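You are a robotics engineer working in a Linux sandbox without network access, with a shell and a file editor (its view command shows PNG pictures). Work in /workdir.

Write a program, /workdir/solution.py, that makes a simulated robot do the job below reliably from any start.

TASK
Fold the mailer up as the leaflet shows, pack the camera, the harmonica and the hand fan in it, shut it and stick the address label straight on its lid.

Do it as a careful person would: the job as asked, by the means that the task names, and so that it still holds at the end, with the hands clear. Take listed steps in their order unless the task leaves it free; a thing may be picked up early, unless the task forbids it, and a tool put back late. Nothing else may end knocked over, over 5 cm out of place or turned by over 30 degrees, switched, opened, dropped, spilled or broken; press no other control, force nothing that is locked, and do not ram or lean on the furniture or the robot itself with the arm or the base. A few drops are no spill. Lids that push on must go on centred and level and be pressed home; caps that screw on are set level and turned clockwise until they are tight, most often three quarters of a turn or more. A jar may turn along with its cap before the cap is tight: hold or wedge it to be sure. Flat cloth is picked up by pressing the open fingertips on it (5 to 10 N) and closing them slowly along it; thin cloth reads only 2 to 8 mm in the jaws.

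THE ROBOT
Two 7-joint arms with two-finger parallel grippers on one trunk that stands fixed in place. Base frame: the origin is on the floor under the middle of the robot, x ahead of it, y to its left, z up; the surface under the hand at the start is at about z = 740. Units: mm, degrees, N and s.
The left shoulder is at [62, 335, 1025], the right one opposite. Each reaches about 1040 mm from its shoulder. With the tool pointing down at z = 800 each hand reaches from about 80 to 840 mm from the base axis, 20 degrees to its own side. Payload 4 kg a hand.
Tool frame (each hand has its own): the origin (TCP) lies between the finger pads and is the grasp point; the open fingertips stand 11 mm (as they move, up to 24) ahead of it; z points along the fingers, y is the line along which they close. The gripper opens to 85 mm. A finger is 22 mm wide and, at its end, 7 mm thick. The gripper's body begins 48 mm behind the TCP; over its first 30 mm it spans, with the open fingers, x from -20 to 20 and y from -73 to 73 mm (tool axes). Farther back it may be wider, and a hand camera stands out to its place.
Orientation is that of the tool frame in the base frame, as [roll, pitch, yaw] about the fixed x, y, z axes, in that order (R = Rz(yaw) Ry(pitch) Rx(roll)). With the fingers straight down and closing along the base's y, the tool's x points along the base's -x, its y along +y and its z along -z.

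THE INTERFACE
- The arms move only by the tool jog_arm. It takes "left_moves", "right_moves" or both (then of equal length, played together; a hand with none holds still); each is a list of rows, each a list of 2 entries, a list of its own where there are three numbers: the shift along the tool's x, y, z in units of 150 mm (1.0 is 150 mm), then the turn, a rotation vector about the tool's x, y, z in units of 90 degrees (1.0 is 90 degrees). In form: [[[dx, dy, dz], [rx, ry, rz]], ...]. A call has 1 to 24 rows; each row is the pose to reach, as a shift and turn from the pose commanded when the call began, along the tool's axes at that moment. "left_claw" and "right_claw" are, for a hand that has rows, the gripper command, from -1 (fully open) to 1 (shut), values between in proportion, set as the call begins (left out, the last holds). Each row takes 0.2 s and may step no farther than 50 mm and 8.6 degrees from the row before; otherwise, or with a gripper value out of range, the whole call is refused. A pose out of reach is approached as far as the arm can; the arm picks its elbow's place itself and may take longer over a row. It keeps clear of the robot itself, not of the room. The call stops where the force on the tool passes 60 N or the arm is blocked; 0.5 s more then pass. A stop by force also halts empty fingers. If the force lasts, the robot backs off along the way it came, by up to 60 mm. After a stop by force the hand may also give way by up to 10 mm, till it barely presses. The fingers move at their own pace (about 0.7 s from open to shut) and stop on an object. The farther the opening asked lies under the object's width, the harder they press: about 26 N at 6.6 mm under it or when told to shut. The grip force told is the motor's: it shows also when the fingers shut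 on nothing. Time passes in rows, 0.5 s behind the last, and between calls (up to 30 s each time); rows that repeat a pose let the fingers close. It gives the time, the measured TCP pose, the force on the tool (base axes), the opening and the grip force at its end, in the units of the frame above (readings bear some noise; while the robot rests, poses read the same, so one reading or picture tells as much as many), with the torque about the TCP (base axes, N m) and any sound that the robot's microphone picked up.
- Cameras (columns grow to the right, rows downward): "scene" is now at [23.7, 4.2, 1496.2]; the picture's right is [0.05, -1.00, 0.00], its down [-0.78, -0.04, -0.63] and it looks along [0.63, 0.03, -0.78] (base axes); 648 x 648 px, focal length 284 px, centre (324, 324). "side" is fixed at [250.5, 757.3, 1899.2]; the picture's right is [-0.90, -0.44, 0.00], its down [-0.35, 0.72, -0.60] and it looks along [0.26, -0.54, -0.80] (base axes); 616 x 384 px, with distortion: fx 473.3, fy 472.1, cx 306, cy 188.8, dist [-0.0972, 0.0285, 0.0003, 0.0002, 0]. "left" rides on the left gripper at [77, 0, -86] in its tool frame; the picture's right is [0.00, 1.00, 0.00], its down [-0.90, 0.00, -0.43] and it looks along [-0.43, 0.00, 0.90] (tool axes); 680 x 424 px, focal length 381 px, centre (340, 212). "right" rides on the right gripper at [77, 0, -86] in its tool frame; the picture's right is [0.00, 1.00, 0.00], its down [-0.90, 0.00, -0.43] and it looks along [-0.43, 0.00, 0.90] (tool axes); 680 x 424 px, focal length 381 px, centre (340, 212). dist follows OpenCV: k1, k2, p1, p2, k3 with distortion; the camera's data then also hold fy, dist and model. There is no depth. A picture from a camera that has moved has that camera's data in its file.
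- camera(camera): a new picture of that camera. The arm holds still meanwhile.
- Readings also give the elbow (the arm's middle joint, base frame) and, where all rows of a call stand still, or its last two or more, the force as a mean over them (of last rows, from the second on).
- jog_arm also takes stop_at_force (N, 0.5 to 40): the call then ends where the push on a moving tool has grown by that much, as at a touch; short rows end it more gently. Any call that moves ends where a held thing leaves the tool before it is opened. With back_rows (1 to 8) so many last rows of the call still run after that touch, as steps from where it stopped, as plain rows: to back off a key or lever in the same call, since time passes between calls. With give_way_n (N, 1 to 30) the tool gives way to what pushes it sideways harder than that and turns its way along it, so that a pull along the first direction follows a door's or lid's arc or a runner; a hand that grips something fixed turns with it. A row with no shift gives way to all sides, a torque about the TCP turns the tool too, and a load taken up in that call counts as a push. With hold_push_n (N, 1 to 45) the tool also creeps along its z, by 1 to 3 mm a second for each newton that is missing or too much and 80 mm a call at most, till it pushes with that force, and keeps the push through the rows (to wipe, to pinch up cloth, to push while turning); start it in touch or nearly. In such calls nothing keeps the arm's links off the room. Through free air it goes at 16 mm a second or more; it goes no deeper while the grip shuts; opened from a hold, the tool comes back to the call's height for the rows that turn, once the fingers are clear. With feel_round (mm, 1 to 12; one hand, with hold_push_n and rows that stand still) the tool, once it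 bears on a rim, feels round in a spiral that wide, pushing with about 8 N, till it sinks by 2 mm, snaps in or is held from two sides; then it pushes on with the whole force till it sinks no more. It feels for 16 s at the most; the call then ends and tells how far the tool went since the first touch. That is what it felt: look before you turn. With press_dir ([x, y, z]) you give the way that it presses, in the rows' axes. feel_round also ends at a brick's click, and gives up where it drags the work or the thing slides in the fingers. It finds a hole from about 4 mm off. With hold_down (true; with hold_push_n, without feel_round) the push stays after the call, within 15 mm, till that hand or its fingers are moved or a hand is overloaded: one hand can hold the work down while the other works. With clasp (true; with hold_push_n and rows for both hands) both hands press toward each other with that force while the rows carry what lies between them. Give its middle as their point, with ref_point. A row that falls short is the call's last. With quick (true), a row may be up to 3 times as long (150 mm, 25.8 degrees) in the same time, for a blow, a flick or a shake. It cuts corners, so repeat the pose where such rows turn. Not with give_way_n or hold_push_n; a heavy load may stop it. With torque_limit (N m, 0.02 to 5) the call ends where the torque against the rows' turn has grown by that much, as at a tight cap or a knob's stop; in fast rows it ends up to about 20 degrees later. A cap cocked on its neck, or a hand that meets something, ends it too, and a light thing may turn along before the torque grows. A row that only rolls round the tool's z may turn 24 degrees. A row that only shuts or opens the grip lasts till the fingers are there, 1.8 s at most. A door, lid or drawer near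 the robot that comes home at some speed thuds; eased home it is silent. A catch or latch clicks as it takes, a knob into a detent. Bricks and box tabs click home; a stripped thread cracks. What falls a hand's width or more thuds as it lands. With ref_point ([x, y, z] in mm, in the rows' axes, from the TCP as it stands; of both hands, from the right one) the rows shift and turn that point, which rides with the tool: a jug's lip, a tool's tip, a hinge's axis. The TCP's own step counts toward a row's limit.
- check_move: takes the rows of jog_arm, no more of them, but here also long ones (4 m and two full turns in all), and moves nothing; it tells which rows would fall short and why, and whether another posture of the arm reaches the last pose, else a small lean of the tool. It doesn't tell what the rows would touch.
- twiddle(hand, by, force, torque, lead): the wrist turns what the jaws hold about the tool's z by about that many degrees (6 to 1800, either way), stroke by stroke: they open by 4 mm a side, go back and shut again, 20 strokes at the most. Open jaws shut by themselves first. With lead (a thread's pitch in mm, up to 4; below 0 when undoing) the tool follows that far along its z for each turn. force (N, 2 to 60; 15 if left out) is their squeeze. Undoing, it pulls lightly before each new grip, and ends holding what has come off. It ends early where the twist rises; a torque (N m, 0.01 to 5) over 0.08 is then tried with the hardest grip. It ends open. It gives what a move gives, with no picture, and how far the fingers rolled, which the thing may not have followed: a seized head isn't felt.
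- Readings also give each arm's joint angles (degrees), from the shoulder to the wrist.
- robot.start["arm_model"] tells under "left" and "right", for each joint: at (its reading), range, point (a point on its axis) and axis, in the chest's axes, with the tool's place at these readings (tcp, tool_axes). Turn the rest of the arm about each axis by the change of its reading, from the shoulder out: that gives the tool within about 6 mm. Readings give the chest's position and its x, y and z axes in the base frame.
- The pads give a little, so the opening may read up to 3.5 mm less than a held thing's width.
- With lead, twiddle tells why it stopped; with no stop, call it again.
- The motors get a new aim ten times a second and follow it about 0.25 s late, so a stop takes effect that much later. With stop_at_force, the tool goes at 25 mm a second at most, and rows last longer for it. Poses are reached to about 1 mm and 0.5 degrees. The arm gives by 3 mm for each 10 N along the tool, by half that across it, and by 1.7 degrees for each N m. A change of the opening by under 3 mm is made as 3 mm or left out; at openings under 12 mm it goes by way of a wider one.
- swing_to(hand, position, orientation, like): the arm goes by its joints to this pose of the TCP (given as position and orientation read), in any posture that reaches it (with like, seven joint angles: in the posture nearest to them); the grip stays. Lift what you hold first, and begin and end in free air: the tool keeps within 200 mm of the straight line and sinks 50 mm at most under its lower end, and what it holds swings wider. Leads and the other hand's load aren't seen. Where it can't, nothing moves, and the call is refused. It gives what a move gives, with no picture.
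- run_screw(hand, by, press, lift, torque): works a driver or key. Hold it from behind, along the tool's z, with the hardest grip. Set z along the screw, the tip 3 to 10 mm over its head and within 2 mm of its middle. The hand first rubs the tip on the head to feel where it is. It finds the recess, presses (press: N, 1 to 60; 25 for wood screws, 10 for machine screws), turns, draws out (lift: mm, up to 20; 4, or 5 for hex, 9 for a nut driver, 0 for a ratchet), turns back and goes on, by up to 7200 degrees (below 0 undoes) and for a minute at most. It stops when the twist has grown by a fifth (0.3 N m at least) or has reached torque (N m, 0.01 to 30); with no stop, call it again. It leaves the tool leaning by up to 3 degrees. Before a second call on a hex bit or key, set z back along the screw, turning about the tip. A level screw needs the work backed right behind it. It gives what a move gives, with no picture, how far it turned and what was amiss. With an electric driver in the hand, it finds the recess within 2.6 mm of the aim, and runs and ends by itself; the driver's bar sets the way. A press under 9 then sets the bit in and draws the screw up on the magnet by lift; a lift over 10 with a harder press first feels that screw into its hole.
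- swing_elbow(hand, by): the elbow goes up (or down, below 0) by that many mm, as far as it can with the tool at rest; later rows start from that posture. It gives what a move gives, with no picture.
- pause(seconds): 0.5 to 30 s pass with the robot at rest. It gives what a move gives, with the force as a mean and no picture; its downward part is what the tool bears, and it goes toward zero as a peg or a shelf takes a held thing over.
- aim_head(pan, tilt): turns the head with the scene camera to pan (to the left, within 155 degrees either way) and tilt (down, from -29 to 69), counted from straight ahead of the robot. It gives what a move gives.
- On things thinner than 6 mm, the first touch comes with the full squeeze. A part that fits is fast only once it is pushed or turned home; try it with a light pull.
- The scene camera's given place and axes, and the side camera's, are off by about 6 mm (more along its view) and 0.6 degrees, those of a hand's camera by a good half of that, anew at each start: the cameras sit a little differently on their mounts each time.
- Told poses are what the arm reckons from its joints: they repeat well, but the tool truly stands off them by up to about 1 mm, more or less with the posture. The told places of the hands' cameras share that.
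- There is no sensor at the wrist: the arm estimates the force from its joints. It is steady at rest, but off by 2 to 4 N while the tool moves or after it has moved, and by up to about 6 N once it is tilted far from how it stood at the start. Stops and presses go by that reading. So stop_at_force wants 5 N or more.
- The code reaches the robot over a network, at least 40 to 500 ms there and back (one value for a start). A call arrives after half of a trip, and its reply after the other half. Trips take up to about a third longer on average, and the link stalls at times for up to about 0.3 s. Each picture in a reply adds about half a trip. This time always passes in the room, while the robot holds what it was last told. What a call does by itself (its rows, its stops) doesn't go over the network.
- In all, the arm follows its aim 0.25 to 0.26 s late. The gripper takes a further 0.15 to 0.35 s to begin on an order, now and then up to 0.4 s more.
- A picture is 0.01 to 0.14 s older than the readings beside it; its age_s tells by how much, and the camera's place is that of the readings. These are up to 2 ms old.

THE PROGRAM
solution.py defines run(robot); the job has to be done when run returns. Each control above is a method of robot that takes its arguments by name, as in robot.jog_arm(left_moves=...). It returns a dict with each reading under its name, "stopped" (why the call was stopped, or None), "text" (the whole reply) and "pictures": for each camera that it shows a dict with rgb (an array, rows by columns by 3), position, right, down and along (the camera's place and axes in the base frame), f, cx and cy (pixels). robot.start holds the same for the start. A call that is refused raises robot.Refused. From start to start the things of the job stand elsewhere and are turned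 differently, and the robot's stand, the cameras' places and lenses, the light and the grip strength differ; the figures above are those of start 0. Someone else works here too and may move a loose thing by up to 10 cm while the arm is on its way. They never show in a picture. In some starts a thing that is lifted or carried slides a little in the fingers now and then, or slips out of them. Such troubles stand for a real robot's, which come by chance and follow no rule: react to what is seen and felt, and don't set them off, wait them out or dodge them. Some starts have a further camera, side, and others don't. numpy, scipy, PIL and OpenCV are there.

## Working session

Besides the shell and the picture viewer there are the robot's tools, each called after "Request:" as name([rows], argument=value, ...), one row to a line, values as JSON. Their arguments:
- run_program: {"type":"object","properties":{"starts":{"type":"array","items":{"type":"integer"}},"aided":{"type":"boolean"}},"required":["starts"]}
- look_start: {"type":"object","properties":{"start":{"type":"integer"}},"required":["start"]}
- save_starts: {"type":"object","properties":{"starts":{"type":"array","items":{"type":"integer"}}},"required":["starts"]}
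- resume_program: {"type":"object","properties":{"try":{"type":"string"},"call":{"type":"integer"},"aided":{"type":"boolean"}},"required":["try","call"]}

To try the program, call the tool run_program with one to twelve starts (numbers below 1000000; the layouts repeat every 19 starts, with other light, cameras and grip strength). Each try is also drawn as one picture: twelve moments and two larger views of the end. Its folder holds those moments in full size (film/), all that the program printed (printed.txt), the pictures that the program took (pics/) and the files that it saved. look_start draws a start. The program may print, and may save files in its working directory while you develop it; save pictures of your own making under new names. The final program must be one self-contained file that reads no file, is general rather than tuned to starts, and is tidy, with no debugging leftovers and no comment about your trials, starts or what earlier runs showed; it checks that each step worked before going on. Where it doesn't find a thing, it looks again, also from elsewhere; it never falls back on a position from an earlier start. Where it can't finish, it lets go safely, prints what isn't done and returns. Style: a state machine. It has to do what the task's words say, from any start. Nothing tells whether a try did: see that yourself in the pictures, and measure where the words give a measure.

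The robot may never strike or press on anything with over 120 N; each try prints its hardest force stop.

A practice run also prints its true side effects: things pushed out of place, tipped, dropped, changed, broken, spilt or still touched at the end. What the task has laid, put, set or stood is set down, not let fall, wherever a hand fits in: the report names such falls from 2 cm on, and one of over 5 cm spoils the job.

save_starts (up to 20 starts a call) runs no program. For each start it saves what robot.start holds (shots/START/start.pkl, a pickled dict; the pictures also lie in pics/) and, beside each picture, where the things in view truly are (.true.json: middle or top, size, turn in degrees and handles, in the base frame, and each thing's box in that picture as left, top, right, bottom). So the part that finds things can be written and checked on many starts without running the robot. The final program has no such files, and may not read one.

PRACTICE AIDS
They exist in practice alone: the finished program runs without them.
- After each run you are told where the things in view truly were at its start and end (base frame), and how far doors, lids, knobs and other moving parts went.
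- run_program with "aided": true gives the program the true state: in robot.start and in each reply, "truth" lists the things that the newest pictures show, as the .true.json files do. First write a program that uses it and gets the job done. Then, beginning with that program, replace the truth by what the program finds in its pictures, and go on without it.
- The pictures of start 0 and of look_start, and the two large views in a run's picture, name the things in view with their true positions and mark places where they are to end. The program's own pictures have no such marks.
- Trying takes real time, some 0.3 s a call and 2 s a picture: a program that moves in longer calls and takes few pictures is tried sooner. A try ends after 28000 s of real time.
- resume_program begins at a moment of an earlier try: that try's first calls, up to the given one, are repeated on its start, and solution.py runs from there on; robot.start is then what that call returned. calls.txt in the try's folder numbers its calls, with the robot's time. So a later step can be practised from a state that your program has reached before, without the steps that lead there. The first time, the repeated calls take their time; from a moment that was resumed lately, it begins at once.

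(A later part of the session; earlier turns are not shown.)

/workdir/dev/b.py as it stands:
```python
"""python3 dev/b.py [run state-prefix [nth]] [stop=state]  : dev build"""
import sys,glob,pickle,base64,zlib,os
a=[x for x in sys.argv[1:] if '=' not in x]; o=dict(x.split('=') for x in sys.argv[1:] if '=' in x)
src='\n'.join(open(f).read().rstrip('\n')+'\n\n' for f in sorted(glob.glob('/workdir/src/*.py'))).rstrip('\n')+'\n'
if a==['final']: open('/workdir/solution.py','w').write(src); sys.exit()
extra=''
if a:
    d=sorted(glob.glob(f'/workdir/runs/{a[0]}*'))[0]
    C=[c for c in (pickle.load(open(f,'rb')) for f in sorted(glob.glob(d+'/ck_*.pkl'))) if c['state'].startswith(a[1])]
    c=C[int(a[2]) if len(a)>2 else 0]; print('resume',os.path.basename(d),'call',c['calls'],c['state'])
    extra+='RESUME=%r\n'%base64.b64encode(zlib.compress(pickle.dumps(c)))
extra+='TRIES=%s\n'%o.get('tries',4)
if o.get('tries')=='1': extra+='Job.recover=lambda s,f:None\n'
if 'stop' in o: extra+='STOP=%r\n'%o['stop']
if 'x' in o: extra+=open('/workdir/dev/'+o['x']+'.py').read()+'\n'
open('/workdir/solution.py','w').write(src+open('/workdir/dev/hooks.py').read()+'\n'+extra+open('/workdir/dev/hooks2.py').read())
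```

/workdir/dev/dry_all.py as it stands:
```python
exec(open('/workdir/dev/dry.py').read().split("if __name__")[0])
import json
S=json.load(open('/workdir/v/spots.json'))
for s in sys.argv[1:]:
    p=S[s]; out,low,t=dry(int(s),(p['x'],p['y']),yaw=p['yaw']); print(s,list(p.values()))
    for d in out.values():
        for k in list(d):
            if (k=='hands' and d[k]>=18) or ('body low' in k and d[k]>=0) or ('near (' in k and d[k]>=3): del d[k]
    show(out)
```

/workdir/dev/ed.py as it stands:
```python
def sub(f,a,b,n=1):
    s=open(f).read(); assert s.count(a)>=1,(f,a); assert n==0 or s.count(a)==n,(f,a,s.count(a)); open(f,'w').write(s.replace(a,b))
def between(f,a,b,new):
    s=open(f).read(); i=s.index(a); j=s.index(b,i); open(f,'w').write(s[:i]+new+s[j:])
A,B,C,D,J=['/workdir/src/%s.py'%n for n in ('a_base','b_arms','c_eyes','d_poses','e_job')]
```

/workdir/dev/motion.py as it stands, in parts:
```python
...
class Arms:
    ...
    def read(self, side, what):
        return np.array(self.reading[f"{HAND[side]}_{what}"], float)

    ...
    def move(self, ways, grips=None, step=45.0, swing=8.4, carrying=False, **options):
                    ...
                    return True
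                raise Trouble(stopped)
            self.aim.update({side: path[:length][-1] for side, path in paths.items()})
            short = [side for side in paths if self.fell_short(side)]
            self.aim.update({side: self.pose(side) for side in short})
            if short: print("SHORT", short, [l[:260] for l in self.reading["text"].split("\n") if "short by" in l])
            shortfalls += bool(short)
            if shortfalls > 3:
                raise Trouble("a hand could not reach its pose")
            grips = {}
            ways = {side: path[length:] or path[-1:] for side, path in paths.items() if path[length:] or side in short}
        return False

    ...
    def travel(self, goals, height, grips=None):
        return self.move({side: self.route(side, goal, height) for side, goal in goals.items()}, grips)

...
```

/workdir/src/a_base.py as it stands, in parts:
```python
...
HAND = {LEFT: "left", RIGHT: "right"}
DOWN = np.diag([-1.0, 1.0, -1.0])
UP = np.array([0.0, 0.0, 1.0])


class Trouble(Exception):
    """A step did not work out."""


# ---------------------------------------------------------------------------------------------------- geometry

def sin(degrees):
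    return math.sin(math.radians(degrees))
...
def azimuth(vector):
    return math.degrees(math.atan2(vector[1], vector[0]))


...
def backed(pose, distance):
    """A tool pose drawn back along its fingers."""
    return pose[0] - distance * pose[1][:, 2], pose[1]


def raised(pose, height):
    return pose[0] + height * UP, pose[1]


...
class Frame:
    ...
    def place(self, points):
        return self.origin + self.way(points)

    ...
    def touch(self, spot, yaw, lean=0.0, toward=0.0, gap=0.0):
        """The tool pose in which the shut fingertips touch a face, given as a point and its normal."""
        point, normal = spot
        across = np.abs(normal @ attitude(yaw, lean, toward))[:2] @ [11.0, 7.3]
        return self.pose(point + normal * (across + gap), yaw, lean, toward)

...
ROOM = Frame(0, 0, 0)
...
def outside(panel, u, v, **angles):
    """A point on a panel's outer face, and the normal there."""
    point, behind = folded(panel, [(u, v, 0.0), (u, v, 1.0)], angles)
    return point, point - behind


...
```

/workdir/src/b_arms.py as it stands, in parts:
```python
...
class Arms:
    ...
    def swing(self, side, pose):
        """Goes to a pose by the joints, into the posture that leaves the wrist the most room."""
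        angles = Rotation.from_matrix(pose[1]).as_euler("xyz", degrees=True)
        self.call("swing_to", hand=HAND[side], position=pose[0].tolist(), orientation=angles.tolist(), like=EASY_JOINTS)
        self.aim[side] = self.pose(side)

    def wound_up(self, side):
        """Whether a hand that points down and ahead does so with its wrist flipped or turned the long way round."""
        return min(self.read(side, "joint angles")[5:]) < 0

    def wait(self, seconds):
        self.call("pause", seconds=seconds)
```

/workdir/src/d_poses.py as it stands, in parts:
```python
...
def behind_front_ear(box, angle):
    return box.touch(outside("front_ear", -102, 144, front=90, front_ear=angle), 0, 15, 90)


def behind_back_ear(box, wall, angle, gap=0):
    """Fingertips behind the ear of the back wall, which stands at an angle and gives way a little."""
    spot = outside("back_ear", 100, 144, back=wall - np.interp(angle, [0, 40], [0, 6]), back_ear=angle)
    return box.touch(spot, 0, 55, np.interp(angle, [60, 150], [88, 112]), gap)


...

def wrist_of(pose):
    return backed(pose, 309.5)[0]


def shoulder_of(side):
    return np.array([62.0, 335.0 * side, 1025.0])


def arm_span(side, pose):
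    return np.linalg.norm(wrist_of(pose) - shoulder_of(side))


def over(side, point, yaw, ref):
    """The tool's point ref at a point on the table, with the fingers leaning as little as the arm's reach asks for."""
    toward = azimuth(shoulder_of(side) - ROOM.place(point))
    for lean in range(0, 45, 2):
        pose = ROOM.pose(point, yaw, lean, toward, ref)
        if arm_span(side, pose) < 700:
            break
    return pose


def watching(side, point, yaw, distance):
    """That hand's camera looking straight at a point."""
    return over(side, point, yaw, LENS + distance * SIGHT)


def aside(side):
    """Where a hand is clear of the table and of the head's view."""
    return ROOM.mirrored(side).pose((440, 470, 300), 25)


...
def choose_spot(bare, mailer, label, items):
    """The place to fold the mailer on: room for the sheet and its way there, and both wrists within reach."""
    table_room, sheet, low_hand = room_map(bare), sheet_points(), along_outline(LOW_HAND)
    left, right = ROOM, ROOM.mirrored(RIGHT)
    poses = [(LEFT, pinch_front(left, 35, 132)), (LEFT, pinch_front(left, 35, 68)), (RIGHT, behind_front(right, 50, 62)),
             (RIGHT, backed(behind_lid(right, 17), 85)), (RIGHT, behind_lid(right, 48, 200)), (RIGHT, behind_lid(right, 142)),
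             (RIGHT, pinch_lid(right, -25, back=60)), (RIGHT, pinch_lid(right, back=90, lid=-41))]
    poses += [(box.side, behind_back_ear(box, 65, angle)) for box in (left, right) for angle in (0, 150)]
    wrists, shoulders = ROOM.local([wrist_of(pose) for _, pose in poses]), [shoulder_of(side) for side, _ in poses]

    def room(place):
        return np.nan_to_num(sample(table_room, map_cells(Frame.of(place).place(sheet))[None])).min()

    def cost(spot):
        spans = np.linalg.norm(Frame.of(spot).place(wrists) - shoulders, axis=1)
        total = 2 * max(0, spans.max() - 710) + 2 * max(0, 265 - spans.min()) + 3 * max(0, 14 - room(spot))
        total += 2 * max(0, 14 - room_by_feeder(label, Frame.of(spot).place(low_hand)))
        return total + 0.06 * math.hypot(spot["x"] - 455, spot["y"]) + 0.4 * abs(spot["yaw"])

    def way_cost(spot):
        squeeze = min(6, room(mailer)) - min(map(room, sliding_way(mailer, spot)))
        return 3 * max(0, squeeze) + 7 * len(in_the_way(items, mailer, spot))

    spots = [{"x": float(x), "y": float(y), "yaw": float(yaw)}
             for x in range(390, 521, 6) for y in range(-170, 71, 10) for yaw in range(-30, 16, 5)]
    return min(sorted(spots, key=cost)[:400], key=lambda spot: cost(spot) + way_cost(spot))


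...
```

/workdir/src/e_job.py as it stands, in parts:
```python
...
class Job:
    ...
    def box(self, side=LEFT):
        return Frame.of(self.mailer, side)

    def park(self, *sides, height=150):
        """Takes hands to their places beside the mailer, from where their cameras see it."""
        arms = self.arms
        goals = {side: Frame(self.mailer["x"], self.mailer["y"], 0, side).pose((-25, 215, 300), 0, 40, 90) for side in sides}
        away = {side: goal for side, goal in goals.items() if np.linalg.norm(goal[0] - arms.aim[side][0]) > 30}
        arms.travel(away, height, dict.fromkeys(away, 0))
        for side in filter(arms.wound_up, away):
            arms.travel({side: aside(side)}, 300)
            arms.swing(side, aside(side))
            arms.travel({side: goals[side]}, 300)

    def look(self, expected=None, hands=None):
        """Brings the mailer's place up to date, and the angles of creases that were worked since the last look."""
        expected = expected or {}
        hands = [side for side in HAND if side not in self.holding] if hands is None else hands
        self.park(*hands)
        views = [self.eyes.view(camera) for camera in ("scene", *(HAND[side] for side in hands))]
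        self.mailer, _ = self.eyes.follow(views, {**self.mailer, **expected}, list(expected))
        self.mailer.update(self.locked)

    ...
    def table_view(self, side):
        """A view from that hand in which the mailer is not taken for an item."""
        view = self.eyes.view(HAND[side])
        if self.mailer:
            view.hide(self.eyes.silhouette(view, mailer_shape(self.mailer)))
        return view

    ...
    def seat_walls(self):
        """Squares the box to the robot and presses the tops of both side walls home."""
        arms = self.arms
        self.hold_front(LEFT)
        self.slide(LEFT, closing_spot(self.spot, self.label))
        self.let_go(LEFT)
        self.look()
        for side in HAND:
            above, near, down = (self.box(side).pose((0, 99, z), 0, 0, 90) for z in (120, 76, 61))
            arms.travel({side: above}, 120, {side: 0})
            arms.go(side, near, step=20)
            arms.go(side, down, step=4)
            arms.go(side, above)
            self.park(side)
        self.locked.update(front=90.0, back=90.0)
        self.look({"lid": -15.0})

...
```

```bash
cd /workdir; cat > /tmp/e.py <<'EOF'
exec(open('/workdir/dev/ed.py').read())
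sub(A,'''    """A step did not work out."""
''','''    """A step did not work out."""


class OutOfReach(Trouble):
    """An arm stayed short of its pose."""
''')
sub(B,'raise Trouble("a hand could not reach its pose")','raise OutOfReach("a hand could not reach its pose")')
between(B,'    def wound_up','    def wait','''    def unwind(self, side, pose):
        """Goes up and toward a pose in free air as far as the arm's posture allows, and swings into it from there."""
        with suppress(OutOfReach):
            self.travel({side: pose}, 300)
        self.swing(side, pose)

    def wound_up(self, side):
        """Whether an arm whose hand points down and ahead has its shoulder or wrist turned the long way round."""
        return min(self.read(side, "joint angles")[[1, 5, 6]]) < 0

''')
between(D,'def over(','def watching','''def over(side, point, yaw, ref):
    """The tool's point ref at a point on the table, with the fingers leaning as little as the arm's reach asks for."""
    toward = azimuth(shoulder_of(side) - ROOM.place(point))

    def awkward(lean):
        pose = ROOM.pose(point, yaw, lean, toward, ref)
        span, from_raised_elbow = arm_span(side, pose), arm_span(side, raised(pose, -UPPER_ARM))
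        return max(0, span - 700) + max(0, 265 - span) + max(0, 385 - from_raised_elbow) + 0.1 * abs(lean)
    return ROOM.pose(point, yaw, min(range(-24, 45, 2), key=awkward), toward, ref)


''')
sub(D,'''def wrist_of(pose):
    return backed(pose, 309.5)[0]
''','''def wrist_of(pose):
    return backed(pose, WRIST_TO_TCP)[0]
''')
sub(A,'''UP = np.array([0.0, 0.0, 1.0])
''','''UP = np.array([0.0, 0.0, 1.0])
UPPER_ARM, WRIST_TO_TCP = 420.0, 309.5
''')
sub(D,'''    return box.touch(outside("front_ear", -102, 144, front=90, front_ear=angle), 0, 15, 90)''',
'''    spot = outside("front_ear", -102, 144, front=90, front_ear=angle)
    return box.touch(spot, 0, np.interp(angle, [-50, 60], [0, 15]), 90)''')
sub(D,'''    poses += [(box.side, behind_back_ear(box, 65, angle)) for box in (left, right) for angle in (0, 150)]
''','''    poses += [(box.side, behind_back_ear(box, 65, angle)) for box in (left, right) for angle in (0, 150)]
    poses += [(box.side, behind_front_ear(box, angle)) for box in (left, right) for angle in (-60, 0)]
''')
between(J,'        arms.travel(away, height, dict.fromkeys(away, 0))','    def look(','''        try:
            arms.travel(away, height, dict.fromkeys(away, 0))
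            tangled = list(filter(arms.wound_up, away))
        except OutOfReach:
            tangled = list(away)
        for side in tangled:
            arms.unwind(side, aside(side))
            arms.travel({side: goals[side]}, 300)

''')
sub(J,'''        if self.mailer:
            self.park(*(side for side in HAND if side not in self.holding), height=300)
''','''        for side in HAND:
            if side not in self.holding:
                arms.unwind(side, aside(side))
        if self.mailer:
''')
EOF
python3 /tmp/e.py; python3 dev/t_plan.py; python3 dev/dry_all.py 0 1 2 3 4 5 6 7 8 2>&1 | grep -v "label is not held" | cut -c1-220
```

```text
0 [438.0, -20.0, 0.0] feeder 14 [] | 1 [396.0, -30.0, 0.0] feeder 15 [] | 2 [402.0, -10.0, 0.0] feeder 16 [] | 3 [390.0, -50.0, 5.0] feeder 14 [('camera', [360.0, -380.0])] | 4 [420.0, -120.0, -10.0] feeder -13 [('harmonica', [532.0, -468.0]), ('hand fan', [684.0, -472.0])] | 5 [450.0, 0.0, 0.0] feeder 71 [('hand fan', [668.0, -352.0])] | 6 [456.0, -40.0, 0.0] feeder 30 [('camera', [452.0, -396.0])] | 7 [444.0, 0.0, 0.0] feeder 56 [] | 8 [396.0, -40.0, 0.0] feeder 17 [('harmonica', [456.0, -368.0])] | 9 [444.0, -20.0, 0.0] feeder 18 [('camera', [468.0, -344.0])] | 10 [456.0, 0.0, 0.0] feeder 47 [('harmonica', [648.0, -324.0])] | 11 [456.0, 60.0, 0.0] feeder 16 [] | 12 [444.0, -90.0, -5.0] feeder 14 [] | 13 [492.0, 0.0, 0.0] feeder 43 [] | 14 [450.0, -20.0, 0.0] feeder 13 [] | 15 [450.0, -70.0, 0.0] feeder 16 [] | 16 [456.0, 0.0, 0.0] feeder 59 [] | 17 [456.0, 0.0, 0.0] feeder 52 [('camera', [388.0, -464.0])] | 18 [456.0, 0.0, 0.0] feeder 30 [] | 1.2780957221984863
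0 [438.0, -20.0, 0.0]
   fold the left ears in : left feeder 8
   fold the tuck flap : right near 255
1 [396.0, -30.0, 0.0]
   set the front wall upright : right chest x 172, right ik [7] 10
   fold the tuck flap : right near 255
2 [402.0, -10.0, 0.0]
   find the things : left ik [7] 10
   fold the tuck flap : right near 255
3 [390.0, -50.0, 5.0]
   raise the back wall : left chest x 170
   set the front wall upright : right chest x 170
   raise the left wall : left near 248
   lock the left wall : left near 248
   fold the tuck flap : right near 255
4 [420.0, -120.0, -10.0]
   raise the back wall : right ik [7] 102, left feeder -11
   set the front wall upright : right near 251
   raise the left wall : left feeder -5
   lock the left wall : left feeder -7
   fold the tuck flap : right near 255
5 [450.0, 0.0, 0.0]
   fold the tuck flap : right near 255
6 [456.0, -40.0, 0.0]
   fold the tuck flap : right near 255
7 [444.0, 0.0, 0.0]
   pack the camera : right near 258
   fold the tuck flap : right near 255
8 [396.0, -40.0, 0.0]
   set the front wall upright : right chest x 172, right ik [7] 5
   fold the tuck flap : right near 255
```

```bash
cd /workdir; python3 dev/b.py
```

```text
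(no output)
```

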